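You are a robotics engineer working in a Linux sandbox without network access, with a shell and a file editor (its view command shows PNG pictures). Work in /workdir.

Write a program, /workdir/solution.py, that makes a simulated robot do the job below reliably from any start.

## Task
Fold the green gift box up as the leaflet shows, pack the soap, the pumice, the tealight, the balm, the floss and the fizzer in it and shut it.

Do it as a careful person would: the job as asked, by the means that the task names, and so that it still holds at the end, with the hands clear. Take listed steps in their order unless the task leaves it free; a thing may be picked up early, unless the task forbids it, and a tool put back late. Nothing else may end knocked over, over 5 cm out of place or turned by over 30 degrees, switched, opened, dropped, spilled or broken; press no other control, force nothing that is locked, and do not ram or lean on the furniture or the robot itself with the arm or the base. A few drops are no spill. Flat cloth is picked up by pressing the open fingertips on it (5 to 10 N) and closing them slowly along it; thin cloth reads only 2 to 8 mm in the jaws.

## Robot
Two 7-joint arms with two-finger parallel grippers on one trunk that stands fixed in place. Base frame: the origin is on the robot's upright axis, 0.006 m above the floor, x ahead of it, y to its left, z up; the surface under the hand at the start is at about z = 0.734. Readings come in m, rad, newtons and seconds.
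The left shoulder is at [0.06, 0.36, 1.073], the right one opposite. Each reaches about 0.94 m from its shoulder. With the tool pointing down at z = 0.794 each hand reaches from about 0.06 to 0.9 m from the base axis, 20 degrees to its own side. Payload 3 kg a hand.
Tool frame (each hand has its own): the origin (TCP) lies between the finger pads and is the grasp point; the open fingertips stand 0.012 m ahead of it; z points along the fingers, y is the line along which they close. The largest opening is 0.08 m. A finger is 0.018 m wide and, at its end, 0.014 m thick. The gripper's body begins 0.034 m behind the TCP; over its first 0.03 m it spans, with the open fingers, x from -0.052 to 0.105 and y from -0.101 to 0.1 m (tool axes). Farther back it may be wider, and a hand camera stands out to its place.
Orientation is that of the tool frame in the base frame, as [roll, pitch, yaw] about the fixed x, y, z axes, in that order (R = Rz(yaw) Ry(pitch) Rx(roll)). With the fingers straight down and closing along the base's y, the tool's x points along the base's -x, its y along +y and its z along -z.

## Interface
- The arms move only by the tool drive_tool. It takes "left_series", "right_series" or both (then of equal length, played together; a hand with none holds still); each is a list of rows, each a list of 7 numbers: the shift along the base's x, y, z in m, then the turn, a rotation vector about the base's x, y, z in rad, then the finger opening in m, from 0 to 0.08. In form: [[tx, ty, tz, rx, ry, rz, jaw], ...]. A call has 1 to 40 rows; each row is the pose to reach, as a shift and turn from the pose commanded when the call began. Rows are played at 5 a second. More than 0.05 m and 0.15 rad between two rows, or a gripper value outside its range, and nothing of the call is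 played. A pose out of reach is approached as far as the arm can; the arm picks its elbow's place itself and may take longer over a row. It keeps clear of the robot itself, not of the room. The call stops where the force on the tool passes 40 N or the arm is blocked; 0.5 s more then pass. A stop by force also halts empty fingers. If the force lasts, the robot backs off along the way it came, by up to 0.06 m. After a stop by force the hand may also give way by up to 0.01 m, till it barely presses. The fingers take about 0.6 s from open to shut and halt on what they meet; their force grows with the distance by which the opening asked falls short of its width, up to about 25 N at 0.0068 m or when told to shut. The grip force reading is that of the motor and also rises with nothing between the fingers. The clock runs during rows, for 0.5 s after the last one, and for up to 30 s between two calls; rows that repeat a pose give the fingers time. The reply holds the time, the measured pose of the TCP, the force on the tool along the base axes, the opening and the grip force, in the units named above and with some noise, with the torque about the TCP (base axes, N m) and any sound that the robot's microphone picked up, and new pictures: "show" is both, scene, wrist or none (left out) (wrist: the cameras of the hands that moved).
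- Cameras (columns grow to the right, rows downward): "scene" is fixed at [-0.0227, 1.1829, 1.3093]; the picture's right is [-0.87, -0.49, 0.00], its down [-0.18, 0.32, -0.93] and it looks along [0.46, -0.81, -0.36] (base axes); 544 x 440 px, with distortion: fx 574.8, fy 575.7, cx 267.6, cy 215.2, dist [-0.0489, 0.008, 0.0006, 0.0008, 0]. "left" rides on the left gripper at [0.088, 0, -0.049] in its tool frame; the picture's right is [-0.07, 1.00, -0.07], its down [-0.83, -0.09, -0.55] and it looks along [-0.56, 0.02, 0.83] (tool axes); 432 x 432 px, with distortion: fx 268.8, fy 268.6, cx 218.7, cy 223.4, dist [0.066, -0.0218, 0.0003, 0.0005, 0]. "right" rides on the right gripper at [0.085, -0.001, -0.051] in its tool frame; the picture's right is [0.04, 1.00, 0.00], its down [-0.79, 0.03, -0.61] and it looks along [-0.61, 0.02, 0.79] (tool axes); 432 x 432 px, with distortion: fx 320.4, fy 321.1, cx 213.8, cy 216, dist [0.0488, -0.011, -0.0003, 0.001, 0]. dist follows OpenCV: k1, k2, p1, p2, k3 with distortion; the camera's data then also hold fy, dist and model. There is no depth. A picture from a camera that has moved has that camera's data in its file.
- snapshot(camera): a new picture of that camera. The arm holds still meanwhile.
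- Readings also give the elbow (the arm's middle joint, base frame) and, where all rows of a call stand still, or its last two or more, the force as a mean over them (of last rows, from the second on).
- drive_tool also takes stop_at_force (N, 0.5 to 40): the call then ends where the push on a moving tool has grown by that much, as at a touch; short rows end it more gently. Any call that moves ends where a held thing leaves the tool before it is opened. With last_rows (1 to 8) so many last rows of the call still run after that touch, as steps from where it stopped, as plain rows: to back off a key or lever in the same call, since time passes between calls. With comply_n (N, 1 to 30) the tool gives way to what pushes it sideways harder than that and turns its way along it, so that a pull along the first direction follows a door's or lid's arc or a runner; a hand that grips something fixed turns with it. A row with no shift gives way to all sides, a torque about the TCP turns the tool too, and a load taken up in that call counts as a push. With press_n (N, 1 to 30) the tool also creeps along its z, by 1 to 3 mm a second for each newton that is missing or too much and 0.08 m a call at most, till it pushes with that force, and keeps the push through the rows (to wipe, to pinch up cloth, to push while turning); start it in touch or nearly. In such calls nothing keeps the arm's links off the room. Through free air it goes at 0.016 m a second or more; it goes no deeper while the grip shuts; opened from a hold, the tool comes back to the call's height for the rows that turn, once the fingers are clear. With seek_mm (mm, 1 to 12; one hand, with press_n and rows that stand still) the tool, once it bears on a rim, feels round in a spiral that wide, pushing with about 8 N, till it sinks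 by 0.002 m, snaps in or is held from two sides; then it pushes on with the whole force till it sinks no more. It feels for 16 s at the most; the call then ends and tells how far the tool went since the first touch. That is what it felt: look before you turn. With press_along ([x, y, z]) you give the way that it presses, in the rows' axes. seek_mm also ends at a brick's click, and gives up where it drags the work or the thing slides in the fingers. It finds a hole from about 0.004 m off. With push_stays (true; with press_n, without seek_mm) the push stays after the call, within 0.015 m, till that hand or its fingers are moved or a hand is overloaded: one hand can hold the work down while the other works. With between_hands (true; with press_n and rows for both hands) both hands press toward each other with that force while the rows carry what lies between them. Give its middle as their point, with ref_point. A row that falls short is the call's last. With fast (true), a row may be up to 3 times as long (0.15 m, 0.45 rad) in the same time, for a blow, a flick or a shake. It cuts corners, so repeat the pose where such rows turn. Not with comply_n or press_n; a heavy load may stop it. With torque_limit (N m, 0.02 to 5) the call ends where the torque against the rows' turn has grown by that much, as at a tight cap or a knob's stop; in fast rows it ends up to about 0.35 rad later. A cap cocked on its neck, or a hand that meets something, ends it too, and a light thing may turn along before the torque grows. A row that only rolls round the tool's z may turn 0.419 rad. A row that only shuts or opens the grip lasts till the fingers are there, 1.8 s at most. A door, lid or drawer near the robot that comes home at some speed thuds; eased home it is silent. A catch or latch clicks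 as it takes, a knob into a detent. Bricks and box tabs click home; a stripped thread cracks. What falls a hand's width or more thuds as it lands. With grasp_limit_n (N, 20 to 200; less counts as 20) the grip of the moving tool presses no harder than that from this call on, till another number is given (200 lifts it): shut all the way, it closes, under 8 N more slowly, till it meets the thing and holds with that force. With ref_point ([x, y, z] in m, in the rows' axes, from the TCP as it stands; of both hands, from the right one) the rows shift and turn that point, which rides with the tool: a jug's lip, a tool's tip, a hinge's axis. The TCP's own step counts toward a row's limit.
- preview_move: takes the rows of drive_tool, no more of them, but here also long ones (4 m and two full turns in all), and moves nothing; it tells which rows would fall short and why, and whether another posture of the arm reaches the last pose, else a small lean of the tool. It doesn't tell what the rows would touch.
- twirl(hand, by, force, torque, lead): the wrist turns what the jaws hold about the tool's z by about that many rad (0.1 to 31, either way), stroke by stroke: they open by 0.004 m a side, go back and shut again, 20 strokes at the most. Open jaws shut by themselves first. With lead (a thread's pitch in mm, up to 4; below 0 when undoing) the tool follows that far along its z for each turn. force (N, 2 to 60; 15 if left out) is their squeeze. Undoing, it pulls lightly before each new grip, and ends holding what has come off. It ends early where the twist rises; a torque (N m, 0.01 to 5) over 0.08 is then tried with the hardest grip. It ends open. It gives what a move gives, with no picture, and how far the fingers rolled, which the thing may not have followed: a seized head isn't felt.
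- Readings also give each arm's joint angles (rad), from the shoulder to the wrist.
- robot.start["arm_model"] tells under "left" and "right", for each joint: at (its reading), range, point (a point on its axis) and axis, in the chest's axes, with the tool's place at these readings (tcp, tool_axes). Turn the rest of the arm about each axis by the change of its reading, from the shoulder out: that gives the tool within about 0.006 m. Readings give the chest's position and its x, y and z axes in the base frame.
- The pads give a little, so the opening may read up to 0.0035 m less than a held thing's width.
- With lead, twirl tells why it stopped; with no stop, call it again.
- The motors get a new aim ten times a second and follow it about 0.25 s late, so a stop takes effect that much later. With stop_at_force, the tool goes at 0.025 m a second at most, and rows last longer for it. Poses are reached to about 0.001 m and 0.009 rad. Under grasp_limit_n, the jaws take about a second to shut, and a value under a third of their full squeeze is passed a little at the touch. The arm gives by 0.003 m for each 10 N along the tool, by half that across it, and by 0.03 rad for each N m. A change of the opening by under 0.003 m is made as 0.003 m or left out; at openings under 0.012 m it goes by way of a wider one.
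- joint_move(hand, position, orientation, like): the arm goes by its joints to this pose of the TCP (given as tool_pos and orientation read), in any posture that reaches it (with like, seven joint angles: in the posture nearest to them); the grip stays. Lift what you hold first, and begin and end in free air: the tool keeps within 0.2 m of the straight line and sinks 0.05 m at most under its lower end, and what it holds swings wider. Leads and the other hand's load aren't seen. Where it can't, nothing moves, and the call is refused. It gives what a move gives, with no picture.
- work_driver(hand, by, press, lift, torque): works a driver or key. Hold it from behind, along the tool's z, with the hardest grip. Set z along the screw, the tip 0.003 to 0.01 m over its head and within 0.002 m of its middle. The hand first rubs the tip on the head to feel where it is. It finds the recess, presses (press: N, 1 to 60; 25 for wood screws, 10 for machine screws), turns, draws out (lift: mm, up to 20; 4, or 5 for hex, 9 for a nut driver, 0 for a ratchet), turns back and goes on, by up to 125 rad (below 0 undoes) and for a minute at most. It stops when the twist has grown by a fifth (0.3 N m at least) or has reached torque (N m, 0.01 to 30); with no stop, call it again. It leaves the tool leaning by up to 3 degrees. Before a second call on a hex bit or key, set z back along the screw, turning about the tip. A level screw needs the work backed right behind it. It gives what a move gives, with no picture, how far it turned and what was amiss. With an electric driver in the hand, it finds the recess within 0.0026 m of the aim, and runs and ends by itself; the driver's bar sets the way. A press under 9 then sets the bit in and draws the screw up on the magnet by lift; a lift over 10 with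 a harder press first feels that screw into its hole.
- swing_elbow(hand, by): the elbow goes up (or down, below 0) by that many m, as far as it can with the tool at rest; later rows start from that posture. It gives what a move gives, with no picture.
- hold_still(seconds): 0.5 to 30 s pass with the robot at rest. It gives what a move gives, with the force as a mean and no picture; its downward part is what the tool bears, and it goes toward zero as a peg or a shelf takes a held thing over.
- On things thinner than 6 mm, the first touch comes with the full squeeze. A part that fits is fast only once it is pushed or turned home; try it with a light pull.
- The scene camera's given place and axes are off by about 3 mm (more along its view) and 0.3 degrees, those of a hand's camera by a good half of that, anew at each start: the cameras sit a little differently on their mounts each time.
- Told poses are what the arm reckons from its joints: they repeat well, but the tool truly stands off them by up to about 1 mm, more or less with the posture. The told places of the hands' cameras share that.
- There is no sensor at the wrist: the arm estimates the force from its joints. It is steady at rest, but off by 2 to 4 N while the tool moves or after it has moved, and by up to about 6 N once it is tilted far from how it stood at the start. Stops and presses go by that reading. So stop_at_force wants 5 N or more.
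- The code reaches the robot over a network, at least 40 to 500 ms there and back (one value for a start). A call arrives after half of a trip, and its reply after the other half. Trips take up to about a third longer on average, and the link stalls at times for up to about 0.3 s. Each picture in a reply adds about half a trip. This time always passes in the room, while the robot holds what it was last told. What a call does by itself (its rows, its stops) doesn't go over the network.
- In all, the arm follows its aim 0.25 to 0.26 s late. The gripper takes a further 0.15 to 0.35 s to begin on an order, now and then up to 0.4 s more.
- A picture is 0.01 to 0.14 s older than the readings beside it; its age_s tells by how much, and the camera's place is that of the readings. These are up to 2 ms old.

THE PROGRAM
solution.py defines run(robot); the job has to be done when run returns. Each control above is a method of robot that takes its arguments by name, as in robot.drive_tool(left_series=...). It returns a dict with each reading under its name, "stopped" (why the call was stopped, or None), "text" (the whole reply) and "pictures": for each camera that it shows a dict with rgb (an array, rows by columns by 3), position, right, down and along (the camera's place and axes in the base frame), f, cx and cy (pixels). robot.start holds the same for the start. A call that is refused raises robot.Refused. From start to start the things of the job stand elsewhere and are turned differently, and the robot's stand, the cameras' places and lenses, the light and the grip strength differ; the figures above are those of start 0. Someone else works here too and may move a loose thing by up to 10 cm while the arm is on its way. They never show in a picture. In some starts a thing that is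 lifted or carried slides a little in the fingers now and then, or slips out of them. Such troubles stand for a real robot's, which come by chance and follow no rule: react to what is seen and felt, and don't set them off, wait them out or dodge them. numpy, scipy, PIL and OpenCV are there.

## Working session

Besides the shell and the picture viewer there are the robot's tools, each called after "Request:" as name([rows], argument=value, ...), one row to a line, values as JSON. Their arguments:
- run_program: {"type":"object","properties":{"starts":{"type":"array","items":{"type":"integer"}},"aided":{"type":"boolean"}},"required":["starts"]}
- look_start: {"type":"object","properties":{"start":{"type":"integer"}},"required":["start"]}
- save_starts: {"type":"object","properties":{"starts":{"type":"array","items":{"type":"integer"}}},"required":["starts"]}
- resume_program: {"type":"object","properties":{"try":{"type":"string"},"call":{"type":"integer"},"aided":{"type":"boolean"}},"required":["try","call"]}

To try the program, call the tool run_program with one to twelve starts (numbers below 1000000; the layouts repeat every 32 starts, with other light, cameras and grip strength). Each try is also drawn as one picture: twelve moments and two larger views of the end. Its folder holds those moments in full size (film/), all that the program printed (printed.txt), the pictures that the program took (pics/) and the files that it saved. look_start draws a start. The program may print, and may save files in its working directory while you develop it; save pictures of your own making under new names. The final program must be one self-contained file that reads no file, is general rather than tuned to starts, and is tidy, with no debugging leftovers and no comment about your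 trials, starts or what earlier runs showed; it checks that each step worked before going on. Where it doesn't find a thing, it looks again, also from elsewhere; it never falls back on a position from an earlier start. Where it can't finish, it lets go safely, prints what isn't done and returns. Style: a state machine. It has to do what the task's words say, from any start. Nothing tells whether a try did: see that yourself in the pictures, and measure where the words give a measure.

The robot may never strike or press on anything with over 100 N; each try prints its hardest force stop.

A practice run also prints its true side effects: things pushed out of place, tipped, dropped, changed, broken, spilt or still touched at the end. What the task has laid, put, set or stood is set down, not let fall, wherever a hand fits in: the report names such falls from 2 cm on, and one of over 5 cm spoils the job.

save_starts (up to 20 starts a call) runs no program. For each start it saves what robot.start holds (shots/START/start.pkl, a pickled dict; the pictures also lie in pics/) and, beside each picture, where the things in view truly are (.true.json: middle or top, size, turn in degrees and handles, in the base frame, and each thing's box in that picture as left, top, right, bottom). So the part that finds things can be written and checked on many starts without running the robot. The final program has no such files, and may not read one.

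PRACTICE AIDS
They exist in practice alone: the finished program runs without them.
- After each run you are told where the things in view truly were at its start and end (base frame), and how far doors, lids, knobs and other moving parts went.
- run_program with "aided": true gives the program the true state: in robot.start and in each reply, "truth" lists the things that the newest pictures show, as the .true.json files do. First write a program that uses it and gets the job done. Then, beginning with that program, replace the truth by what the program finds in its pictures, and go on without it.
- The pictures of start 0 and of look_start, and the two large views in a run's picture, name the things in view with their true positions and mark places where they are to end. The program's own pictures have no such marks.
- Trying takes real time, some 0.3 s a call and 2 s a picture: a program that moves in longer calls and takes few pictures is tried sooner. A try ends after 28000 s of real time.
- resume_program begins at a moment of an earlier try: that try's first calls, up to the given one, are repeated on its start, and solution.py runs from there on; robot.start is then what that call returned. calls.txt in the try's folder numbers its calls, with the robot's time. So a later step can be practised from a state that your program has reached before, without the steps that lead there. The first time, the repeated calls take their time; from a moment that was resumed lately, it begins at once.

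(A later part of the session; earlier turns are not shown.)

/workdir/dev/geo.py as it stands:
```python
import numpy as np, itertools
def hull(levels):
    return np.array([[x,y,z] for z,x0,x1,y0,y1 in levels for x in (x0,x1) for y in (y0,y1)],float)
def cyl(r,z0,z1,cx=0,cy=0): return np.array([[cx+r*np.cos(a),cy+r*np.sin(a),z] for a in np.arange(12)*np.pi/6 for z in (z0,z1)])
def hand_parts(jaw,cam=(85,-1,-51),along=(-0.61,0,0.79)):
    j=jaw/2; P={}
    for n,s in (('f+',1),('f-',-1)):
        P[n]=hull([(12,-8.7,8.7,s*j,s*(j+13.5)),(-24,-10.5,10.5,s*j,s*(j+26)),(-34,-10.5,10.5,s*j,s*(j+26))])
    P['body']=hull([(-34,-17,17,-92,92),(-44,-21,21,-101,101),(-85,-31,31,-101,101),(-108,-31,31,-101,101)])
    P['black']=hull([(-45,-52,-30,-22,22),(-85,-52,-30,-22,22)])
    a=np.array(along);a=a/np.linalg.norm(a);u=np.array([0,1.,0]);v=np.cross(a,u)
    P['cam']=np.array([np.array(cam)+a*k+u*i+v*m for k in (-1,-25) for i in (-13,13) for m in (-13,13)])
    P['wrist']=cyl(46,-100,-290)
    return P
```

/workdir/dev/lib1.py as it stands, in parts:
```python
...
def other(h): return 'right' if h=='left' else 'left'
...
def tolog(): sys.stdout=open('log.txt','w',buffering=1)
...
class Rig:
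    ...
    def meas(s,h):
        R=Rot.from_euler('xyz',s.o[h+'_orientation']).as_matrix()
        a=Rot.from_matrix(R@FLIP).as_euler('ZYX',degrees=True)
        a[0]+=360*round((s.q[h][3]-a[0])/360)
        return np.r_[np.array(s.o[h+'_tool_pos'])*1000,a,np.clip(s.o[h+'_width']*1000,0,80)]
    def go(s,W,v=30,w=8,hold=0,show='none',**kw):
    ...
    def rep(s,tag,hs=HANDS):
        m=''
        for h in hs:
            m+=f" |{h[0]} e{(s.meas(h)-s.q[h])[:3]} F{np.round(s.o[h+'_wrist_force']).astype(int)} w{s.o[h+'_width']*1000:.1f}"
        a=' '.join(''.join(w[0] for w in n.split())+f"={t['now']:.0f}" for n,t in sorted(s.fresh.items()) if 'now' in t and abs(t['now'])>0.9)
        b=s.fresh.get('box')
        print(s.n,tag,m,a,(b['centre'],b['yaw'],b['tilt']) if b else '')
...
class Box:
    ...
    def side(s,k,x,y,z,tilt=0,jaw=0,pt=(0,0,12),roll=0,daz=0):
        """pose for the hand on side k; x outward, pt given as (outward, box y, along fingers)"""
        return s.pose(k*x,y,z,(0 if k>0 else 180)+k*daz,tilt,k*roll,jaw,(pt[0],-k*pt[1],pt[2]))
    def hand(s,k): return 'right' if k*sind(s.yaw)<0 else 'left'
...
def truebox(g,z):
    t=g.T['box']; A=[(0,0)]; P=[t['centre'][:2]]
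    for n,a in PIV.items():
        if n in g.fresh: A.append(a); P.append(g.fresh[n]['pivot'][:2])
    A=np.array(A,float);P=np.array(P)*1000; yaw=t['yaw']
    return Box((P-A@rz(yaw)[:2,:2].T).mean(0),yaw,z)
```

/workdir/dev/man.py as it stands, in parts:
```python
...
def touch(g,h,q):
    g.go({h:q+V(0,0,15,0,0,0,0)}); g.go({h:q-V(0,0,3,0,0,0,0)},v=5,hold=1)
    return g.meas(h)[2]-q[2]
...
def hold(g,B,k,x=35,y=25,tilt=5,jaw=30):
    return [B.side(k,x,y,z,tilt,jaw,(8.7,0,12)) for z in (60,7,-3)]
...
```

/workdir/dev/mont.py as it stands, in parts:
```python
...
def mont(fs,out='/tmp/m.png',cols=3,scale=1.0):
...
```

```bash
cd /workdir; cat >> dev/man.py <<'E'
def shift_tray(g,B,T):
    def P(b,x,z): return {B.hand(k):b.side(k,x,25,z,pt=(-8.7,0,12)) for k in (-1,1)}
    g.go(P(B,122,60)); g.go(P(B,122,22),v=20); g.go(P(B,95,22),v=8); g.rep('clamp')
    g.go(P(T,95,22),v=12,w=3); g.go(P(T,120,22),v=8); g.go(P(T,125,70),show='both'); g.rep('rel')
def front(g,B,k):
    h=B.hand(k); o=other(h); H=hold(g,B,-k,x=62,y=0,tilt=8)
    J=32
    def C(y,z,x=87,t=35): return B.side(k,x,y,z,t,J,(-8.7,J/2+18.4,-2))
    def F(y,z,j=J,x=50,t=10): return B.side(k,x,y,z,t,j,(0,-j/2,12))
    g.go({o:H[:2],h:[C(-124,80,110),C(-124,10,110)]},v=20); g.go({o:H[2],h:C(-124,-1,110)},v=2.5)
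    g.go({h:[C(-124,-1),C(-120,25),C(-108,46)]},v=6,show='both'); g.rep('f1')
    g.go({h:[F(-135,48,x=78,t=20)]},v=6,show='both'); g.rep('f2')
    g.go({h:[F(-112,52)]},v=6,show='both'); g.rep('f3')
    g.go({h:[F(-90,52)]},v=6,show='both'); g.rep('f4')
    g.go({h:[F(-68,50)]},v=6,show='both'); g.rep('f5')
    for z in (38,25,12):
        g.go({h:[F(-67,z)]},v=4,show='both'); g.rep(f'd{z}')
    for j in (24,16,10):
        g.go({h:[F(-66,12,j)]},v=1.5,show='both',hold=2); g.rep(f'j{j}')
    g.go({h:[F(-76,12,30)]},hold=3); g.go({h:F(-76,70,30)},v=10,show='both'); g.rep('rel')
E
cat > solution.py <<'E'
import sys; sys.path.insert(0,'/workdir/dev')
from man import *
def run(robot):
    tolog()
    g=Rig(robot); B=truebox(g,742.4); print(B.c,B.yaw)
    shift_tray(g,B,Box((387+108,-40),-90,742.4)); B=truebox(g,742.4); print(B.c,B.yaw)
    front(g,B,-1)
E
tail -2 runs/016_start2/calls.txt
```

```text
39 90.1 s drive_tool
40 91.7 s drive_tool
```

Request:
resume_program(try="016_start2", call=40, aided=true)

```text
start 2: the program crashed; ended at 113 s after 12 calls; force stops 1, the hardest at 40 N; side effects: gift is still touched; gift inner is still touched; picture: runs/017_start2/film.png
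truly, at the start (base frame, m): green gift box middle [0.565, -0.05, 0.744], turned -91.0 degrees; soap middle [0.594, -0.245, 0.751], turned -68.0 degrees; green gift box inside top [0.567, -0.05, 0.745], turned -91.0 degrees; pumice middle [0.498, -0.224, 0.752], turned -56.0 degrees; tealight middle [0.531, -0.448, 0.751], turned 33.0 degrees; balm middle [0.578, 0.2, 0.752], turned -120.0 degrees; floss middle [0.712, 0.224, 0.751], turned -158.0 degrees; fizzer middle [0.531, 0.302, 0.752], turned -125.0 degrees; green gift box right front ear middle [0.479, -0.159, 0.744], turned to 0.0 degrees (shut 90.0, open 0.0); green gift box right side middle [0.563, -0.161, 0.744], turned to 0.0 degrees (shut 90.0, open 0.0); green gift box front wall middle [0.482, -0.049, 0.744], turned to -0.0 degrees (shut 90.0, open 0.0); green gift box wall top middle [0.459, -0.048, 0.744], turned to -0.0 degrees (shut 90.0, open 0.0); green gift box inner wall middle [0.437, -0.048, 0.744], turned to 0.0 degrees (shut 90.0, open 0.0); green gift box right back ear middle [0.645, -0.162, 0.744], turned to 0.0 degrees (shut 90.0, open 0.0); green gift box left front ear middle [0.482, 0.062, 0.744], turned to 0.0 degrees (shut 90.0, open 0.0); green gift box left side middle [0.567, 0.061, 0.744], turned to 0.0 degrees (shut 90.0, open 0.0)
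truly, at the end (base frame, m): green gift box middle [0.512, -0.056, 0.751], turned -94.0 degrees; green gift box inside top [0.513, -0.056, 0.752], turned -94.0 degrees; tealight middle [0.531, -0.448, 0.751], turned 33.0 degrees; balm middle [0.578, 0.2, 0.752], turned -120.0 degrees; floss middle [0.712, 0.224, 0.751], turned -158.0 degrees; fizzer middle [0.531, 0.302, 0.752], turned -125.0 degrees; green gift box right side middle [0.504, -0.155, 0.761], turned to 68.0 degrees (shut 90.0, open 0.0); green gift box right front ear middle [0.44, -0.129, 0.771], turned to 78.2 degrees (shut 90.0, open 0.0); green gift box right back ear middle [0.57, -0.141, 0.77], turned to 80.2 degrees (shut 90.0, open 0.0); green gift box left front ear middle [0.453, 0.024, 0.783], turned to 80.8 degrees (shut 90.0, open 0.0); green gift box front wall middle [0.433, -0.05, 0.763], turned to 39.3 degrees (shut 90.0, open 0.0); green gift box inner wall middle [0.4, -0.05, 0.793], turned to 2.9 degrees (shut 90.0, open 0.0); green gift box wall top middle [0.416, -0.05, 0.777], turned to 3.3 degrees (shut 90.0, open 0.0); green gift box back wall middle [0.595, -0.062, 0.751], turned to 1.0 degrees (shut 90.0, open 0.0); green gift box left back ear middle [0.581, 0.016, 0.782], turned to 83.1 degrees (shut 90.0, open 0.0); green gift box left side middle [0.519, 0.041, 0.776], turned to 67.8 degrees (shut 90.0, open 0.0)
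truly, parts that move: green gift box right front ear turns from 90 (shut) to 0 (open) degrees: 0 at the start, 0 to 155 on the way, 78.2 at the end; green gift box right side turns from 90 (shut) to 0 (open) degrees: 0 at the start, 0 to 92.4 on the way, 68 at the end; green gift box front wall turns from 90 (shut) to 0 (open) degrees: -0 at the start, -0.2 to 51.3 on the way, 39.3 at the end; green gift box wall top turns from 90 (shut) to 0 (open) degrees: -0 at the start, -0 to 6 on the way, 3.3 at the end; green gift box inner wall turns from 90 (shut) to 0 (open) degrees: 0 at the start, 0 to 4.3 on the way, 2.9 at the end; green gift box right back ear turns from 90 (shut) to 0 (open) degrees: 0 at the start, 0 to 80.4 on the way, 80.2 at the end; green gift box left front ear turns from 90 (shut) to 0 (open) degrees: 0 at the start, 0 to 158.4 on the way, 80.8 at the end; green gift box left side turns from 90 (shut) to 0 (open) degrees: 0 at the start, 0 to 92.4 on the way, 67.8 at the end
Traceback (most recent call last):
  File "solution.py", line 7, in run
    front(g,B,-1)
    ~~~~~^^^^^^^^
  File "/workdir/dev/man.py", line 44, in front
    g.go({h:[F(-112,52)]},v=6,show='both'); g.rep('f3')
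    ~~~~^^^^^^^^^^^^^^^^^^^^^^^^^^^^^^^^^^
  File "/workdir/dev/lib1.py", line 60, in go
    s.r.snapshot(camera='scene'); raise Stop('stop')
                                  ^^^^^^^^^^^^^^^^^^
lib1.Stop: stop
```

```bash
/workdir/dev/l
```

```text
== 017_start2/
[416.  -40.2 742.4] -90.0
3 clamp  |l e[-0.1 -0.8 -0.1] F[0 2 1] w0.0 |r e[-0.2 -0.1 -0.3] F[ 1 -3  1] w0.0 lbe=83 lfe=81 ls=88 rbe=80 rfe=78 rs=87 ([0.416, -0.04, 0.744], -90.0, 0)
6 rel  |l e[-0.1 -0.4 -0.6] F[-2  1 -2] w0.0 |r e[-0.5 -0.6 -1.1] F[ 0 -1  0] w0.0 lbe=83 lfe=81 ls=68 rbe=80 rfe=78 rs=68 ([0.494, -0.04, 0.744], -90.0, 0)
[494.2 -39.8 742.4] -90.0
9 f1  |l e[-1.7 -0.6 -0.7] F[-5  2 -3] w31.8 |r e[ 1.3 -0.1  5.8] F[-1 -2 14] w30.0 fw=32 iw=3 lbe=83 lfe=81 rbe=80 rfe=78 rs=68 wt=5 ([0.496, -0.04, 0.744], -90.0, 0)
10 f2  |l e[-2.1  2.8  0.1] F[-10  15   1] w30.9 |r e[ 4.2 -4.4  7. ] F[ 5 -8 16] w30.0 fw=51 iw=4 lfe=81 ls=68 rbe=80 rfe=78 rs=68 wt=6 ([0.502, -0.046, 0.747], -92.0, 2)
   STOPPED 11 stopped in row 3 (right hand): the force on the tool passed its limit at 40 N (the readings are from after the stop); the commanded pose is now the measured one
```

```bash
cd /workdir; cat > dev/sim.py <<'E'
"""own rough physics stand-in for designing strokes"""
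import numpy as np, mujoco, cv2
from scipy.spatial import ConvexHull
from scipy.spatial.transform import Rotation as Rot
import geo
FLIP=np.diag([1.,-1,-1])
def rect(x0,x1,y0,y1): return [(x0,y0),(x1,y0),(x1,y1),(x0,y1)]
def mir(p,k): return [(k*x,y) for x,y in p]
PARTS={'box':(None,None,None,[rect(-90,90,-55,62.5),rect(-90,90,-62.5,-60),rect(-32,32,-60,-55),rect(68,90,-60,-55),rect(-90,-68,-60,-55)],0)}
for k,n in ((-1,'left'),(1,'right')):
    PARTS[n+' side']=('box',(k*91.5,0),(0,-k,0),[mir(rect(91.5,128.5,-61,61),k)],122)
    PARTS[n+' front ear']=(n+' side',(k*110,-61),(-1,0,0),[mir([(95,-61),(126.7,-61),(126.7,-89),(117.5,-109),(95,-109)],k)],32)
    PARTS[n+' back ear']=(n+' side',(k*110,61),(1,0,0),[mir([(95,61),(126.7,61),(126.7,87),(117.5,106),(95,106)],k)],32)
PARTS['front wall']=('box',(0,-64),(-1,0,0),[rect(-92.5,92.5,-102,-64)],183)
PARTS['wall top']=('front wall',(0,-102),(-1,0,0),[rect(-88,88,-109,-102)],176)
PARTS['inner wall']=('wall top',(0,-109),(-1,0,0),[[(-88,-109),(88,-109),(85.5,-144),(-85.5,-144)],rect(33,67,-147,-144),rect(-67,-33,-147,-144)],176)
PARTS['back wall']=('box',(0,64),(1,0,0),[rect(-91.5,91.5,64,102)],183)
PARTS['lid']=('back wall',(0,102),(1,0,0),[rect(-86.7,86.7,102,220.3)],174)
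PARTS['lid flap']=('lid',(0,220.3),(1,0,0),[[(-81,220.3),(81,220.3),(70.5,249),(-70.5,249)]],162)
for k,n in ((-1,'left'),(1,'right')):
    PARTS[n+' lid wing']=('lid',(k*86.7,160),(0,-k,0),[mir([(86.7,213),(116,202),(116,141),(108,126),(99,114),(92,109),(86.7,107.5)],k)],105)
class Fake:
    class Refused(Exception): pass
    def __init__(s,c=(412,-40),yaw=-90,edge=387,z=742.4,kk=1.0,ratio=0.556,yld=16.7,fr=4.6,mu=0.5,folds=None,err=None,load=0,zoff=0):
        s.ratio,s.yld=ratio,np.radians(yld); s.z=z; s.err=err or {h:np.zeros(3) for h in ('left','right')}
        assets=[]; s.verts={}
        def geom(name,v,extra):
            v=np.array(v,float)/1000; s.verts[name]=v
            assets.append(f'<mesh name="{name}" vertex="{" ".join(map(str,v.ravel()))}"/>')
            return f'<geom name="{name}" type="mesh" mesh="{name}" {extra}/>'
        def body(n):
            par,piv,ax,polys,L=PARTS[n]; piv=piv or (0,0); pp=(PARTS[par][1] or (0,0)) if par else (0,0)
            if par:
                K=0.0023*57.3*L/122*kk
                x=f'<body name="{n}" pos="{(piv[0]-pp[0])/1000} {(piv[1]-pp[1])/1000} 0"><joint name="{n}" axis="{ax[0]} {ax[1]} {ax[2]}" stiffness="{K}" frictionloss="{K*np.radians(fr)}" damping="{K*0.02}" armature="{K*2e-4}" solreffriction="0.004 1" solimpfriction="0.99 0.999 0.001"/>'
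            else:
                x=f'<body name="{n}" pos="{c[0]/1000} {c[1]/1000} {(z+1.5+zoff)/1000}" euler="0 0 {yaw}"><joint type="free" armature="0.00002"/>'
                if load: x+=f'<geom name="load" type="box" size=".07 .04 .009" pos="0 0.003 0.0106" mass="{load}"/>'
            for i,p in enumerate(polys): x+=geom(f'{n}{i}',[(a-piv[0],b-piv[1],t) for a,b in p for t in (-1.5,1.5)],'density="170"')
            for m in PARTS:
                if PARTS[m][0]==n: x+=body(m)
            return x+'</body>'
        hands='';act=''
        for h in ('left','right'):
            P=geo.hand_parts(0)
            hands+=f'<body name="{h}" gravcomp="1"><inertial pos="0 0 0" mass="2" diaginertia=".01 .01 .01"/>'
            for i,a in enumerate(('1 0 0','0 1 0','0 0 1')):
                hands+=f'<joint name="{h}{i}" type="slide" axis="{a}"/>'; act+=f'<position joint="{h}{i}" kp="2400" kv="120"/>'
            for i,a in enumerate(('0 0 1','0 1 0','1 0 0')):
                hands+=f'<joint name="{h}{i+3}" axis="{a}"/>'; act+=f'<position joint="{h}{i+3}" kp="33" kv="1.5"/>'
            for n,v in P.items():
                if n[0]!='f': hands+=geom(h[0]+':'+n,v@FLIP,'mass="0"')
            for n,sg in (('f+',-1),('f-',1)):
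                hands+=f'<body name="{h}{n}" gravcomp="1"><joint name="{h}{n}" type="slide" axis="0 {sg} 0" damping="150"/>'+geom(h[0]+':'+n,P[n]@FLIP,'mass="0.1"')+'</body>'
            hands+='</body>'
            act+=f'<position joint="{h}f+" kp="14000" forcerange="-50 50"/>'
        xml=f'''<mujoco><option timestep="0.001" integrator="implicitfast" cone="elliptic" impratio="5"><flag multiccd="enable"/></option><default><geom friction="{mu}" solref="0.003 1" solimp="0.98 0.995 0.0005"/></default>
<worldbody><geom name="table" type="box" size="0.3 0.8 0.015" pos="{edge/1000+0.3} 0 {z/1000-0.015}"/>{body('box')}{hands}</worldbody>
<asset>{"".join(assets)}</asset><contact><exclude body1="leftf+" body2="leftf-"/><exclude body1="rightf+" body2="rightf-"/></contact>
<equality><joint joint1="leftf+" joint2="leftf-" solref="0.003 1"/><joint joint1="rightf+" joint2="rightf-" solref="0.003 1"/></equality><actuator>{act}</actuator></mujoco>'''
        s.m=mujoco.MjModel.from_xml_string(xml); s.d=mujoco.MjData(s.m)
        s.names=[n for n in PARTS if n!='box']; s.ia=np.array([s.m.joint(n).qposadr[0] for n in s.names])
        s.cmd={'left':np.array([.45,.2,.95,np.pi/2,0,0,0]),'right':np.array([.45,-.25,.95,1.5*np.pi,0,0,0])}
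        s.ih={h:s.m.joint(h+'0').qposadr[0] for h in s.cmd}
        for i,h in enumerate(s.cmd): s.d.qpos[s.ih[h]:s.ih[h]+6]=s.cmd[h][:6]; s.d.ctrl[7*i:7*i+7]=s.cmd[h]
        for n,a in (folds or {}).items():
            a=np.radians(np.broadcast_to(a,2)); j=s.m.joint(n).qposadr[0]; s.d.qpos[j]=a[0]; s.m.qpos_spring[j]=a[1]
        s.frames=[]; s.touch={}; s.latch=False; s.peak={}
        s.step(200); s.start=s.reply()
    def step(s,n):
        for _ in range(n//10):
            mujoco.mj_step(s.m,s.d,10)
            q=s.d.qpos[s.ia]; r=s.m.qpos_spring[s.ia]
            r=np.where((q>s.yld)&(s.ratio*(q-s.yld)>r),s.ratio*(q-s.yld),r)
            r=np.where((q<-s.yld)&(s.ratio*(q+s.yld)<r),s.ratio*(q+s.yld),r)
            s.m.qpos_spring[s.ia]=r
            for n_,a in zip(s.names,np.degrees(q)): s.peak[n_]=max(s.peak.get(n_,0),a)
        f=np.zeros(6); cur={}
        for i in range(s.d.ncon):
            c=s.d.contact[i]; mujoco.mj_contactForce(s.m,s.d,i,f)
            key=(s.m.geom(c.geom1).name,s.m.geom(c.geom2).name); cur[key]=cur.get(key,0)+f[0]
        s.cur=cur
        for k,v in cur.items(): s.touch[k]=max(s.touch.get(k,0),v)
    def ang(s): return dict(zip(s.names,np.degrees(s.d.qpos[s.ia])))
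    def contacts(s,thr=0.5):
        t={f'{a}|{b}':round(v) for (a,b),v in s.touch.items() if v>thr and not (a=='table' and ':' not in b)}; s.touch={}
        return ' '.join(f'{k}={v}' for k,v in t.items())
    def reply(s):
        o=dict(stopped=None,text='time',pictures={},time=s.d.time)
        for i,h in enumerate(s.cmd):
            q=s.d.qpos[s.ih[h]:s.ih[h]+8]
            o[h+'_tool_pos']=q[:3]-s.err[h]/1000; o[h+'_orientation']=Rot.from_matrix(Rot.from_euler('ZYX',q[3:6]).as_matrix()@FLIP).as_euler('xyz')
            o[h+'_width']=q[6]+q[7]; o[h+'_wrist_force']=-s.d.actuator_force[7*i:7*i+3]
        b=s.d.body('box'); R=b.xmat.reshape(3,3)
        o['truth']=[dict(name='box',centre=np.round(b.xpos,4).tolist(),yaw=round(float(np.degrees(np.arctan2(R[1,0],R[0,0]))),1),tilt=round(np.degrees(np.arccos(min(1,R[2,2])))))]
        o['truth']+=[dict(name=n,now=a,pivot=s.d.body(n).xpos.copy()) for n,a in s.ang().items()]
        return o
    def snapshot(s,camera): return s.reply()
    def drive_tool(s,left_series=None,right_series=None,show='none',**kw):
        S={h:x for h,x in (('left',left_series),('right',right_series)) if x}; c0={h:s.cmd[h].copy() for h in S}
        for i in range(len(next(iter(S.values())))):
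            a={h:s.cmd[h].copy() for h in S}
            for h in S:
                r=S[h][i]; e=(Rot.from_rotvec(r[3:6])*Rot.from_euler('ZYX',c0[h][3:6])).as_euler('ZYX'); e[0]+=2*np.pi*round((a[h][3]-e[0])/2/np.pi)
                s.cmd[h]=np.r_[c0[h][:3]+r[:3],e,r[6]/2]
            for u in np.arange(1,11)/10:
                for j,h in enumerate(s.cmd):
                    if h in S: s.d.ctrl[7*j:7*j+7]=a[h]+(s.cmd[h]-a[h])*u+np.r_[s.err[h]/1000,0,0,0,0]
                s.step(20)
        s.step(300)
        if show!='none': s.frames.append(s.scene())
        return s.reply()
    def scene(s):
        out=[]
        for n,v in s.verts.items():
            b=s.d.body(s.m.geom(n).bodyid[0]); out.append((n,(v@b.xmat.reshape(3,3).T+b.xpos)*1000))
        t=s.m.geom('table'); out.append(('table',(t.pos+t.size*np.array([[a,b,c] for a in (-1,1) for b in (-1,1) for c in (-1,1)]))*1000))
        return out
def draw(scene,c,az,el,W=420,Hh=320,sc=1.5,skip=()):
    a=Rot.from_euler('ZY',[az,el],degrees=True).as_matrix(); al,rt,dn=a[:,0],-a[:,1],-a[:,2]
    im=np.full((Hh,W,3),255,np.uint8); Z=np.full((Hh,W),1e9); yy,xx=np.mgrid[:Hh,:W]
    for n,v in scene:
        if any(k in n for k in skip): continue
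        P=np.c_[(v-c)@rt*sc+W/2,(v-c)@dn*sc+Hh/2,(v-c)@al*sc]; hull=ConvexHull(P)
        col=np.array((120,170,210) if n=='table' else (220,200,200) if ':' in n else (60,120,230) if 'ear' in n else (200,170,40) if 'wing' in n or 'flap' in n or 'inner' in n else (90,190,80))
        for f,e in zip(hull.simplices,hull.equations):
            if e[2]>-1e-6: continue
            m=np.zeros((Hh,W),np.uint8); cv2.fillConvexPoly(m,np.round(P[f,:2]*16).astype(np.int32),1,shift=4)
            z=np.maximum(-(e[0]*xx+e[1]*yy+e[3])/e[2],P[f,2].min()); m=(m>0)&(z<Z); Z[m]=z[m]; im[m]=col*(0.6+0.4*(e[:3]@[-.3,-.6,-.74]))
    return im
E
cat > dev/t1.py <<'E'
from man import *; from sim import *; from mont import mont; import time
F={'left side':(68,64),'right side':(68,64)}; F.update({f'{a} {b} ear':(80,76) for a in ('left','right') for b in ('front','back')})
t=time.time()
r=Fake((495,-40),folds=F); g=Rig(r); B=truebox(g,742.4)
rep=g.rep
def rp(*a): rep(*a); print('      ',r.contacts())
g.rep=rp
front(g,B,-1); print(time.time()-t)
mont([draw(f,B.p(-60,-70,40),-70,20,skip=('r:','cam')) for f in r.frames[:6]])
E
cd dev; python t1.py | cut -c1-230 | head -12
```

```text
3 f1  |l e[-0.3  0.7 -0.6] F[-1  2 -1] w31.9 |r e[-0.  -0.1  6. ] F[ 0  0 14] w30.0 fw=41 iw=4 lbe=78 lfe=78 ls=68 rbe=78 rfe=78 rs=66 wt=8 ([0.4949, -0.0402, 0.744], -89.9, 0)
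       box0|r:f+=9 box0|r:f-=8 left side0|l:body=3 inner wall0|l:f+=3
4 f2  |l e[-5.3  7.4  0.8] F[-12  18   2] w30.2 |r e[ 3.2 -4.   8.3] F[  8 -10  20] w30.2 fw=52 iw=1 lbe=78 lfe=78 ls=67 rbe=78 rfe=78 rlw=3 rs=66 wt=10 ([0.5003, -0.0442, 0.7509], -91.9, 4)
       box0|r:f+=8 box0|r:f-=18 inner wall0|l:f+=22 inner wall0|r:body=8
5 f3  |l e[-4.2 10.7  0.3] F[-10  25   1] w30.7 |r e[ 1.4 -7.3 11.8] F[  3 -17  28] w30.2 fw=92 iw=-57 lbe=77 lfe=94 ls=66 rbe=77 rfe=94 rlw=5 rs=65 wt=-31 ([0.5044, -0.0657, 0.7554], -89.4, 7)
       box0|r:f-=29 inner wall0|l:f+=40 inner wall0|r:body=14 left front ear0|front wall0=4 right front ear0|front wall0=4 box0|r:f+=13
6 f4  |l e[-5.2 10.5 -0.4] F[-12  25  -1] w30.3 |r e[ 3.  -6.8 12.3] F[  7 -16  30] w30.2 fw=104 iw=-76 lbe=77 lfe=119 ls=50 rbe=77 rfe=119 rlw=5 rs=50 wt=-25 ([0.5076, -0.0674, 0.7558], -90.6, 8)
       box0|r:f+=13 box0|r:f-=26 left front ear0|front wall0=33 right front ear0|front wall0=32 inner wall0|l:f+=27 inner wall0|r:body=4 inner wall1|r:body=5
7 f5  |l e[-7.6 11.  -0.3] F[-18  27  -1] w29.5 |r e[ 6.7 -6.9 12.4] F[ 16 -16  30] w28.8 fw=106 iw=-79 lbe=77 lfe=122 ls=48 rbe=77 rfe=122 rlw=5 rs=48 wt=-23 ([0.5157, -0.0722, 0.755], -95.2, 7)
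       box0|r:f+=11 box0|r:f-=27 left front ear0|front wall0=24 right front ear0|front wall0=24 inner wall0|l:f+=27 inner wall1|r:body=5 wall top0|l:f+=24 wall top0|r:f+=14
8 d38  |l e[-3.5  8.7 -1.4] F[-8 21 -3] w30.8 |r e[ 3.3 -4.8  9. ] F[  8 -12  22] w29.4 fw=89 iw=-64 lbe=77 lfe=90 ls=59 rbe=77 rfe=90 rlw=4 rs=59 wt=-22 ([0.5236, -0.0849, 0.7477], -99.3, 2)
       box0|r:f-=32 left front ear0|front wall0=17 right front ear0|front wall0=17 wall top0|l:f+=24 wall top0|r:f+=13 inner wall0|l:f+=27 inner wall1|r:body=7 front wall0|l:f+=9 front wall0|r:f+=1
```

View /tmp/m.png

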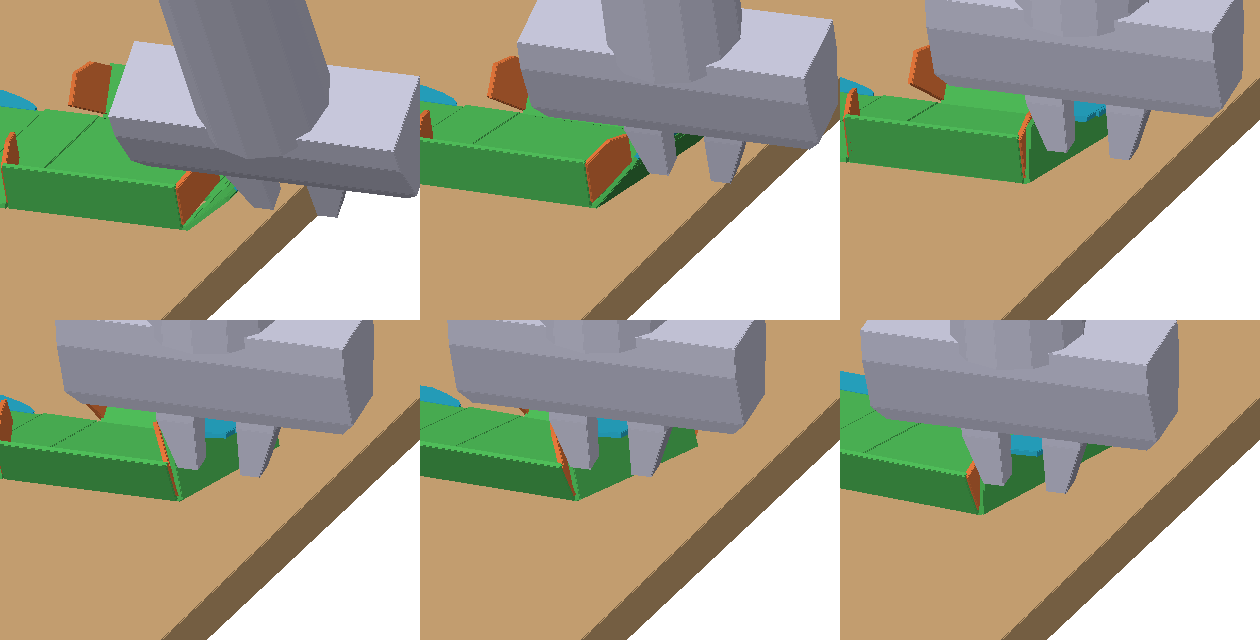

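```bash
cd /workdir; python - <<'E'
s=open('dev/man.py').read()
s=s[:s.index('def front')]
s+='''def front(g,B,k):
    h=B.hand(k); o=other(h); H=hold(g,B,-k,x=36,y=97,tilt=6,jaw=80)
    J=34
    def C(y,z,x=87,t=35,s=14): return B.side(k,x,y,z,t,J,(-8.7,J/2+13.5+0.35*s,12-s))
    def F(y,z,j=J,x=50,t=10): return B.side(k,x,y,z,t,j,(0,-j/2,12))
    g.go({o:H[:2],h:[C(-128,80,110),C(-128,10,110)]},v=20); g.go({o:H[2],h:C(-128,-1,110)},v=2.5)
    g.go({h:[C(-128,-1),C(-126,22),C(-113,44),C(-95,59)]},v=6,show='both'); g.rep('f1')
    g.go({h:[C(-75,65,t=30),C(-55,66,t=25)]},v=6,show='both'); g.rep('f2')
    g.go({h:[C(-42,64,x=85,t=20)]},v=6,show='both'); g.rep('f3')
    g.go({h:[F(-88,52,x=70)]},v=6,show='both'); g.rep('f4')
    g.go({h:[F(-68,50)]},v=6,show='both'); g.rep('f5')
    for z in (38,25,12):
        g.go({h:[F(-67,z)]},v=4,show='both'); g.rep(f'd{z}')
    for j in (26,18,10):
        g.go({h:[F(-66,12,j)]},v=1.5,show='both',hold=2); g.rep(f'j{j}')
    g.go({h:[F(-76,12,30)]},hold=3); g.go({h:F(-76,70,30)},v=10,show='both'); g.rep('rel')
'''
open('dev/man.py','w').write(s)
E
cd dev; sed -i "s/r.frames\[:6\]\])/r.frames[1:10]])/; s/-70,20,skip=('r:','cam')/-80,10,sc=2.5,skip=('r:','cam','wrist')/" t1.py; python t1.py | cut -c1-200 | sed 's/|r e[^w]*w[0-9.]*//'
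```

```text
3 f1  |l e[-0.8  0.4 -0.2] F[-2  1  0] w33.7  bw=1 fw=52 iw=7 lbe=78 lfe=78 ls=66 rbe=78 rfe=78 rs=66 wt=11 ([0.4949, -0.0405, 0.7453], -89.8, 1)
       lid0|r:f-=8 box0|r:f+=10 inner wall0|l:f+=2
4 f2  |l e[-1.8  0.1  0.3] F[-4  0  1] w33.4  fw=89 iw=8 lbe=77 lfe=92 ls=65 rbe=77 rfe=92 rs=65 wt=17 ([0.4955, -0.0403, 0.7441], -90.0, 0)
       box0|r:f+=9 inner wall0|l:f+=4 lid0|r:f-=12 left front ear0|wall top0=1 right front ear0|wall top0=1
5 f3  |l e[-3.1  1.1  1.6] F[-7  3  4] w33.0  fw=96 iw=9 lbe=77 lfe=107 ls=65 rbe=77 rfe=107 rs=65 wt=28 ([0.4971, -0.04, 0.744], -90.5, 0)
       box0|r:f+=9 left front ear0|wall top0=1 right front ear0|wall top0=1 inner wall0|l:f+=10 lid0|r:f-=17 left front ear0|front wall0=21 right front ear0|front wall0=21 left front ear0|inner wall0=
6 f4  |l e[-1.9  1.   2. ] F[-5  2  5] w33.3  fw=95 iw=18 lbe=77 lfe=110 ls=65 rbe=77 rfe=110 rs=65 wt=36 ([0.4972, -0.0401, 0.7441], -90.5, 0)
       box0|r:f+=8 left front ear0|front wall0=22 left front ear0|wall top0=1 left front ear0|inner wall0=3 right front ear0|front wall0=22 right front ear0|wall top0=1 right front ear0|inner wall0=3 
7 f5  |l e[-1.2  0.6  2.1] F[-3  1  5] w33.6  fw=94 iw=43 lbe=77 lfe=113 ls=67 rbe=77 rfe=113 rs=67 wt=36 ([0.4973, -0.0402, 0.7441], -90.5, 0)
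       box0|r:f+=8 left front ear0|front wall0=15 left front ear0|inner wall0=10 right front ear0|front wall0=15 right front ear0|inner wall0=10 inner wall0|l:f+=8 lid0|r:f-=7
8 d38  |l e[-0.5  0.3  8. ] F[-1  1 19] w33.8  fw=95 iw=54 lbe=77 lfe=118 ls=71 rbe=77 rfe=118 rs=71 wt=35 ([0.4973, -0.0402, 0.7439], -90.5, 0)
       box0|r:f+=8 left front ear0|front wall0=21 left front ear0|inner wall0=21 right front ear0|front wall0=21 right front ear0|inner wall0=21 inner wall0|l:f+=20 lid0|r:f-=7
9 d25  |l e[ 0.4  0.1 17.6] F[ 1  0 42] w34.3  fw=95 iw=59 lbe=77 lfe=120 ls=76 rbe=77 rfe=120 rs=76 wt=37 ([0.4973, -0.0402, 0.744], -90.5, 0)
       box0|r:f+=8 left front ear0|front wall0=51 left front ear0|inner wall0=39 right front ear0|front wall0=51 right front ear0|inner wall0=38 inner wall0|l:f+=43 lid0|r:f-=7
10 d12  |l e[ 0.8  0.2 26.3] F[ 2  0 62] w34.6  fw=93 iw=69 lbe=77 lfe=116 ls=82 rbe=77 rfe=116 rs=82 wt=38 ([0.4973, -0.0401, 0.744], -90.5, 0)
       box0|r:f+=15 left front ear0|front wall0=61 left front ear0|inner wall0=60 right front ear0|front wall0=61 right front ear0|inner wall0=60 inner wall0|l:f+=64 lid0|r:f-=24
11 j26  |l e[1.4 0.  1.7] F[3 0 4] w26.5  fw=87 iw=96 lbe=77 lfe=89 ls=83 rbe=77 rfe=89 rs=83 wt=58 ([0.4972, -0.0401, 0.7439], -90.5, 0)
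       box0|r:f+=8 left front ear0|front wall0=47 left front ear0|inner wall0=61 right front ear0|front wall0=47 right front ear0|inner wall0=61 inner wall0|l:f+=60 lid0|r:f-=7 front wall0|l:f-=11 lef
12 j18  |l e[ 1.9 -0.1  0.5] F[4 0 1] w18.9  fw=88 iw=100 lbe=77 lfe=90 ls=84 rbe=77 rfe=90 rs=84 wt=65 ([0.497, -0.0402, 0.7441], -90.4, 0)
       box0|r:f+=8 left front ear0|front wall0=2 left front ear0|wall top0=14 left front ear0|inner wall0=11 right front ear0|front wall0=2 right front ear0|wall top0=14 right front ear0|inner wall0=1
13 j10  |l e[ 2.  -0.3 -0. ] F[ 5 -1  0] w11.1  fw=89 iw=106 lbe=77 lfe=90 ls=86 rbe=77 rfe=90 rs=86 wt=73 ([0.4966, -0.0404, 0.7441], -90.2, 0)
       box0|r:f+=9 left front ear0|front wall0=2 left front ear0|wall top0=12 left front ear0|inner wall0=8 right front ear0|front wall0=2 right front ear0|wall top0=12 right front ear0|inner wall0=8 
15 rel  |l e[ 0.  0. -0.] F[0 0 0] w30.0  fw=48 iw=54 lbe=76 lfe=79 ls=68 rbe=76 rfe=79 rs=68 wt=35 ([0.4954, -0.0408, 0.7441], -89.9, 0)
       box0|r:f+=10 left front ear0|front wall0=2 left front ear0|wall top0=2 left front ear0|inner wall0=4 right front ear0|front wall0=2 right front ear0|wall top0=2 right front ear0|inner wall0=4 i
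3.0045270919799805
```

```bash
cd /workdir; python - <<'E'
s=open('dev/man.py').read()
s=s[:s.index("    g.go({h:[F(-68,50)]}")]
s+='''    for y,z in ((-63,50),(-68,46),(-73,42),(-75,34),(-76,24),(-76,12)):
        g.go({h:[F(y,z)]},v=4,show='both'); g.rep(f'd{z}')
    for y,j in ((-70,26),(-67,18),(-66,10)):
        g.go({h:[F(y,12,j)]},v=1.5,show='both',hold=2); g.rep(f'j{j}')
    g.go({h:[F(-76,12,30)]},hold=3); g.go({h:F(-76,70,30)},v=10,show='both'); g.rep('rel')
'''
open('dev/man.py','w').write(s)
s=open('dev/sim.py').read()
s=s.replace("""t={f'{a}|{b}':round(v)""","""ab=lambda n: n if ':' in n else ''.join(w[0] for w in n.split())+n[-1].strip('0')
        t={f'{ab(a)}|{ab(b)}':round(v)""")
open('dev/sim.py','w').write(s)
E
cd dev; python t1.py | cut -c1-200 | sed 's/|r e[^w]*w[0-9.]*//; s/[lr]be=[0-9]*//g; s/(\[.*//' | tail -22
```

```text
       b|r:f+=8 lfe|fw=22 lfe|wt=1 lfe|iw=3 rfe|fw=22 rfe|wt=1 rfe|iw=3 iw|l:f+=10 l|r:f-=8
7 d50  |l e[-0.9  0.3  1.8] F[-2  1  4] w33.7  fw=93 iw=45  lfe=113 ls=68  rfe=113 rs=68 wt=36 
       b|r:f+=8 lfe|fw=14 lfe|iw=7 rfe|fw=14 rfe|iw=7 iw|l:f+=7 l|r:f-=7 iw2|l:f+=5
8 d46  |l e[0.3 0.2 3.1] F[1 1 7] w34.1  fw=89 iw=57  lfe=106 ls=68  rfe=106 rs=68 wt=33 
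       b|r:f+=8 lfe|fw=4 lfe|iw=15 rfe|fw=4 rfe|iw=15 iw2|l:f+=8 l|r:f-=7 iw|l:f+=2
9 d42  |l e[0.8 0.2 5.8] F[ 2  0 14] w34.3  fw=83 iw=64  lfe=98 ls=70  rfe=98 rs=70 wt=33 
       b|r:f+=7 lfe|iw=19 rfe|iw=19 iw|l:f+=14 iw2|l:f+=6 l|r:f-=7
10 d34  |l e[ 2.4  0.1 10.4] F[ 6  0 25] w34.9  fw=84 iw=71  lfe=100 ls=74  rfe=100 rs=74 wt=34 
       b|r:f+=7 lfe|iw=25 rfe|iw=25 iw|l:f+=27 l|r:f-=7
11 d24  |l e[1.7 0.1 5.5] F[ 4  0 13] w34.6  fw=86 iw=92  lfe=89 ls=79  rfe=89 rs=79 wt=46 
       b|r:f+=7 lfe|iw=38 rfe|iw=38 iw|l:f+=36 l|r:f-=7 lfe|fw=1 lfe|wt=14 rfe|fw=1 rfe|wt=14
12 d12  |l e[ 1.6 -0.   2.4] F[4 0 5] w34.5  fw=87 iw=97  lfe=89 ls=83  rfe=89 rs=83 wt=58 
       b|r:f+=7 lfe|fw=2 lfe|wt=20 lfe|iw=23 rfe|fw=2 rfe|wt=20 rfe|iw=23 iw|l:f+=12 l|r:f-=7 iw2|l:f+=6
13 j26  |l e[ 1.8 -0.1  0.9] F[4 0 2] w26.6  fw=87 iw=94  lfe=89 ls=84  rfe=89 rs=84 wt=64 
       b|r:f+=25 lfe|fw=2 lfe|wt=9 lfe|iw=10 rfe|fw=2 rfe|wt=9 rfe|iw=10 iw|l:f+=1 iw2|l:f+=6 l|r:f-=23
14 j18  |l e[ 1.2 -0.2  0.3] F[3 0 1] w19.2  fw=88 iw=98  lfe=90 ls=84  rfe=90 rs=84 wt=67 
       b|r:f+=9 lfe|fw=2 lfe|wt=7 lfe|iw=8 rfe|fw=2 rfe|wt=7 rfe|iw=8 iw2|l:f+=6 l|r:f-=9 fw|l:f-=4 iw|l:f+=7
15 j10  |l e[ 0.8 -0.2  0.1] F[ 2 -1  0] w11.5  fw=89 iw=105  lfe=90 ls=85  rfe=90 rs=85 wt=72 
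       b|r:f+=9 lfe|fw=1 lfe|wt=11 lfe|iw=7 rfe|fw=1 rfe|wt=11 rfe|iw=7 fw|l:f-=9 iw|l:f+=8 l|r:f-=11
17 rel  |l e[ 0.  0. -0.] F[0 0 0] w30.0  fw=47 iw=54  lfe=79 ls=68  rfe=79 rs=68 wt=35 
       b|r:f+=11 lfe|fw=2 lfe|wt=1 lfe|iw=3 rfe|fw=2 rfe|wt=1 rfe|iw=3 fw|l:f-=2 iw|l:f+=6 l|r:f-=8 iw2|l:f+=2
3.1256864070892334
```

```bash
cd /workdir; cat > solution.py <<'E'
import sys; sys.path.insert(0,'/workdir/dev')
from man import *
def run(robot):
    tolog()
    g=Rig(robot); B=truebox(g,742.4); print(B.c,B.yaw)
    k=-1; h=B.hand(k); o=other(h); H=hold(g,B,-k,x=62)
    def L(x,z): return B.side(k,x,10,z,10,0,(-8.7,0,12))
    g.go({o:H[:2],h:[L(115,70),L(115,28)]},v=20); g.go({o:H[2]},v=2.5)
    g.go({h:[L(60,31)]},v=5,show='both'); g.rep('a')
    for z in (26,22,18,14,10,6,2):
        g.go({h:[L(55,z)]},v=2,show='both'); g.rep(f'z{z}')
        if g.meas(h)[2]-g.q[h][2]>11: break
    g.go({h:[L(60,31),L(100,50)]},v=5,show='both'); g.rep('rel')
E
```

```text
(no output)
```

Request:
resume_program(try="015_start2", call=17, aided=true)

```text
start 2: the program ran to its end; ended at 62 s after 11 calls; force stops 0; side effects: gift is still touched; picture: runs/018_start2/film.png
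truly, at the start (base frame, m): green gift box middle [0.565, -0.05, 0.744], turned -91.0 degrees; soap middle [0.594, -0.245, 0.751], turned -68.0 degrees; green gift box inside top [0.567, -0.05, 0.745], turned -91.0 degrees; pumice middle [0.498, -0.224, 0.752], turned -56.0 degrees; tealight middle [0.531, -0.448, 0.751], turned 33.0 degrees; balm middle [0.578, 0.2, 0.752], turned -120.0 degrees; floss middle [0.712, 0.224, 0.751], turned -158.0 degrees; fizzer middle [0.531, 0.302, 0.752], turned -125.0 degrees; green gift box right front ear middle [0.479, -0.159, 0.744], turned to 0.0 degrees (shut 90.0, open 0.0); green gift box right side middle [0.563, -0.161, 0.744], turned to 0.0 degrees (shut 90.0, open 0.0); green gift box front wall middle [0.482, -0.049, 0.744], turned to -0.0 degrees (shut 90.0, open 0.0); green gift box wall top middle [0.459, -0.048, 0.744], turned to -0.0 degrees (shut 90.0, open 0.0); green gift box inner wall middle [0.437, -0.048, 0.744], turned to 0.0 degrees (shut 90.0, open 0.0); green gift box right back ear middle [0.645, -0.162, 0.744], turned to 0.0 degrees (shut 90.0, open 0.0); green gift box left front ear middle [0.482, 0.062, 0.744], turned to 0.0 degrees (shut 90.0, open 0.0); green gift box left side middle [0.567, 0.061, 0.744], turned to 0.0 degrees (shut 90.0, open 0.0)
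truly, at the end (base frame, m): green gift box middle [0.414, -0.038, 0.744], turned -90.0 degrees; soap middle [0.594, -0.245, 0.751], turned -68.0 degrees; green gift box inside top [0.416, -0.038, 0.745], turned -90.0 degrees; balm middle [0.578, 0.2, 0.752], turned -120.0 degrees; floss middle [0.712, 0.224, 0.751], turned -158.0 degrees; fizzer middle [0.531, 0.302, 0.752], turned -125.0 degrees; green gift box left side middle [0.415, 0.052, 0.763], turned to 92.8 degrees (shut 90.0, open 0.0); green gift box right side middle [0.414, -0.137, 0.761], turned to 68.0 degrees (shut 90.0, open 0.0); green gift box right back ear middle [0.496, -0.137, 0.761], turned to 0.0 degrees (shut 90.0, open 0.0); green gift box left back ear middle [0.492, 0.066, 0.763], turned to -40.5 degrees (shut 90.0, open 0.0); green gift box back wall middle [0.497, -0.039, 0.744], turned to 0.0 degrees (shut 90.0, open 0.0); green gift box left front ear middle [0.336, 0.068, 0.763], turned to -40.4 degrees (shut 90.0, open 0.0); green gift box right front ear middle [0.329, -0.136, 0.761], turned to 0.0 degrees (shut 90.0, open 0.0); green gift box front wall middle [0.331, -0.038, 0.744], turned to -0.2 degrees (shut 90.0, open 0.0); green gift box wall top middle [0.308, -0.038, 0.744], turned to -0.0 degrees (shut 90.0, open 0.0); green gift box lid middle [0.575, -0.039, 0.744], turned to -0.0 degrees (shut 90.0, open 0.0)
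truly, parts that move: green gift box right front ear turns from 90 (shut) to 0 (open) degrees: 0 at the start, 0 to 0 on the way, 0 at the end; green gift box right side turns from 90 (shut) to 0 (open) degrees: 0 at the start, 0 to 68 on the way, 68 at the end; green gift box front wall turns from 90 (shut) to 0 (open) degrees: -0 at the start, -0.2 to -0 on the way, -0.2 at the end; green gift box wall top turns from 90 (shut) to 0 (open) degrees: -0 at the start, -0 to -0 on the way, -0 at the end; green gift box inner wall turns from 90 (shut) to 0 (open) degrees: 0 at the start, 0 to 0 on the way, 0 at the end; green gift box right back ear turns from 90 (shut) to 0 (open) degrees: 0 at the start, 0 to 0 on the way, 0 at the end; green gift box left front ear turns from 90 (shut) to 0 (open) degrees: 0 at the start, -78.9 to 0.4 on the way, -40.4 at the end; green gift box left side turns from 90 (shut) to 0 (open) degrees: 0 at the start, 0 to 161.4 on the way, 92.8 at the end
```

```bash
/workdir/dev/l
```

```text
== 018_start2/
[413.2 -39.4 742.4] -90.0
3 a  |l e[-0.1 -0.3  1.1] F[-2  3  0] w0.0 |r e[0.6 0.1 5.8] F[-2 -4 14] w30.0 ls=131 rs=68 ([0.414, -0.039, 0.744], -90.0, 0)
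4 z26  |l e[0.2 1.  2.5] F[-4  5  5] w0.0 |r e[0.7 0.1 5.8] F[-2 -4 14] w30.0 lbe=-8 lfe=-8 ls=139 rs=68 ([0.414, -0.039, 0.744], -90.0, 0)
5 z22  |l e[ 0.2 -0.7  4.6] F[-3  3  9] w0.0 |r e[0.8 0.1 5.8] F[-2 -4 14] w30.0 lbe=-16 lfe=-17 ls=142 rs=68 ([0.414, -0.039, 0.744], -90.0, 0)
6 z18  |l e[ 0.2 -2.   6.3] F[-2  0 15] w0.0 |r e[0.9 0.2 5.8] F[-1 -4 14] w30.0 lbe=-27 lfe=-27 ls=146 rs=68 ([0.414, -0.039, 0.744], -90.0, 0)
7 z14  |l e[ 0.1 -3.2  8.4] F[-3 -3 16] w0.0 |r e[0.9 0.3 5.8] F[ 0 -3 13] w30.0 lbe=-40 lfe=-40 ls=150 rs=68 ([0.414, -0.039, 0.744], -90.0, 0)
8 z10  |l e[ 0.7 -5.2  7.6] F[-3 -7 15] w0.0 |r e[1.2 0.4 5.6] F[-1 -3 14] w30.0 lbe=-71 lfe=-71 ls=159 rs=68 ([0.414, -0.039, 0.744], -90.0, 0)
9 z6  |l e[ 0.5 -4.9  9.9] F[-3 -6 20] w0.0 |r e[1.2 0.6 5.6] F[ 0 -3 13] w30.0 lbe=-78 lfe=-78 ls=161 rs=68 ([0.414, -0.039, 0.744], -90.0, 0)
10 z2  |l e[ 0.5 -5.  13.4] F[-6 -4 29] w0.0 |r e[1.2 0.7 5.6] F[ 0 -2 13] w30.0 lbe=-79 lfe=-79 ls=161 rs=68 ([0.414, -0.038, 0.744], -90.0, 0)
11 rel  |l e[ 0.2 -0.4  0.1] F[-1  0 -1] w0.0 |r e[1.3 0.9 5.6] F[ 0 -2 12] w30.0 lbe=-40 lfe=-40 ls=93 rs=68 ([0.414, -0.038, 0.744], -90.0, 0)
```

```bash
cd /workdir; cat > solution.py <<'E'
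import sys; sys.path.insert(0,'/workdir/dev')
from man import *
def run(robot):
    tolog()
    g=Rig(robot); B=truebox(g,742.4); print(B.c,B.yaw)
    k=-1; h=B.hand(k); o=other(h); H=hold(g,B,-k,x=62)
    def L(x,z): return B.side(k,x,10,z,10,0,(-8.7,0,12))
    g.go({o:H[:2],h:[L(115,70),L(115,28)]},v=20); g.go({o:H[2]},v=2.5)
    for t in (0,0,0,0,3,10,30,0,0):
        g.go({h:[L(62,30)]},v=8,show='both'); g.rep('a',[h])
        if t: robot.hold_still(seconds=t)
        g.go({h:[L(115,28)]},v=8,show='both'); g.rep(f'rel {t}',[])
E
```

```text
(no output)
```

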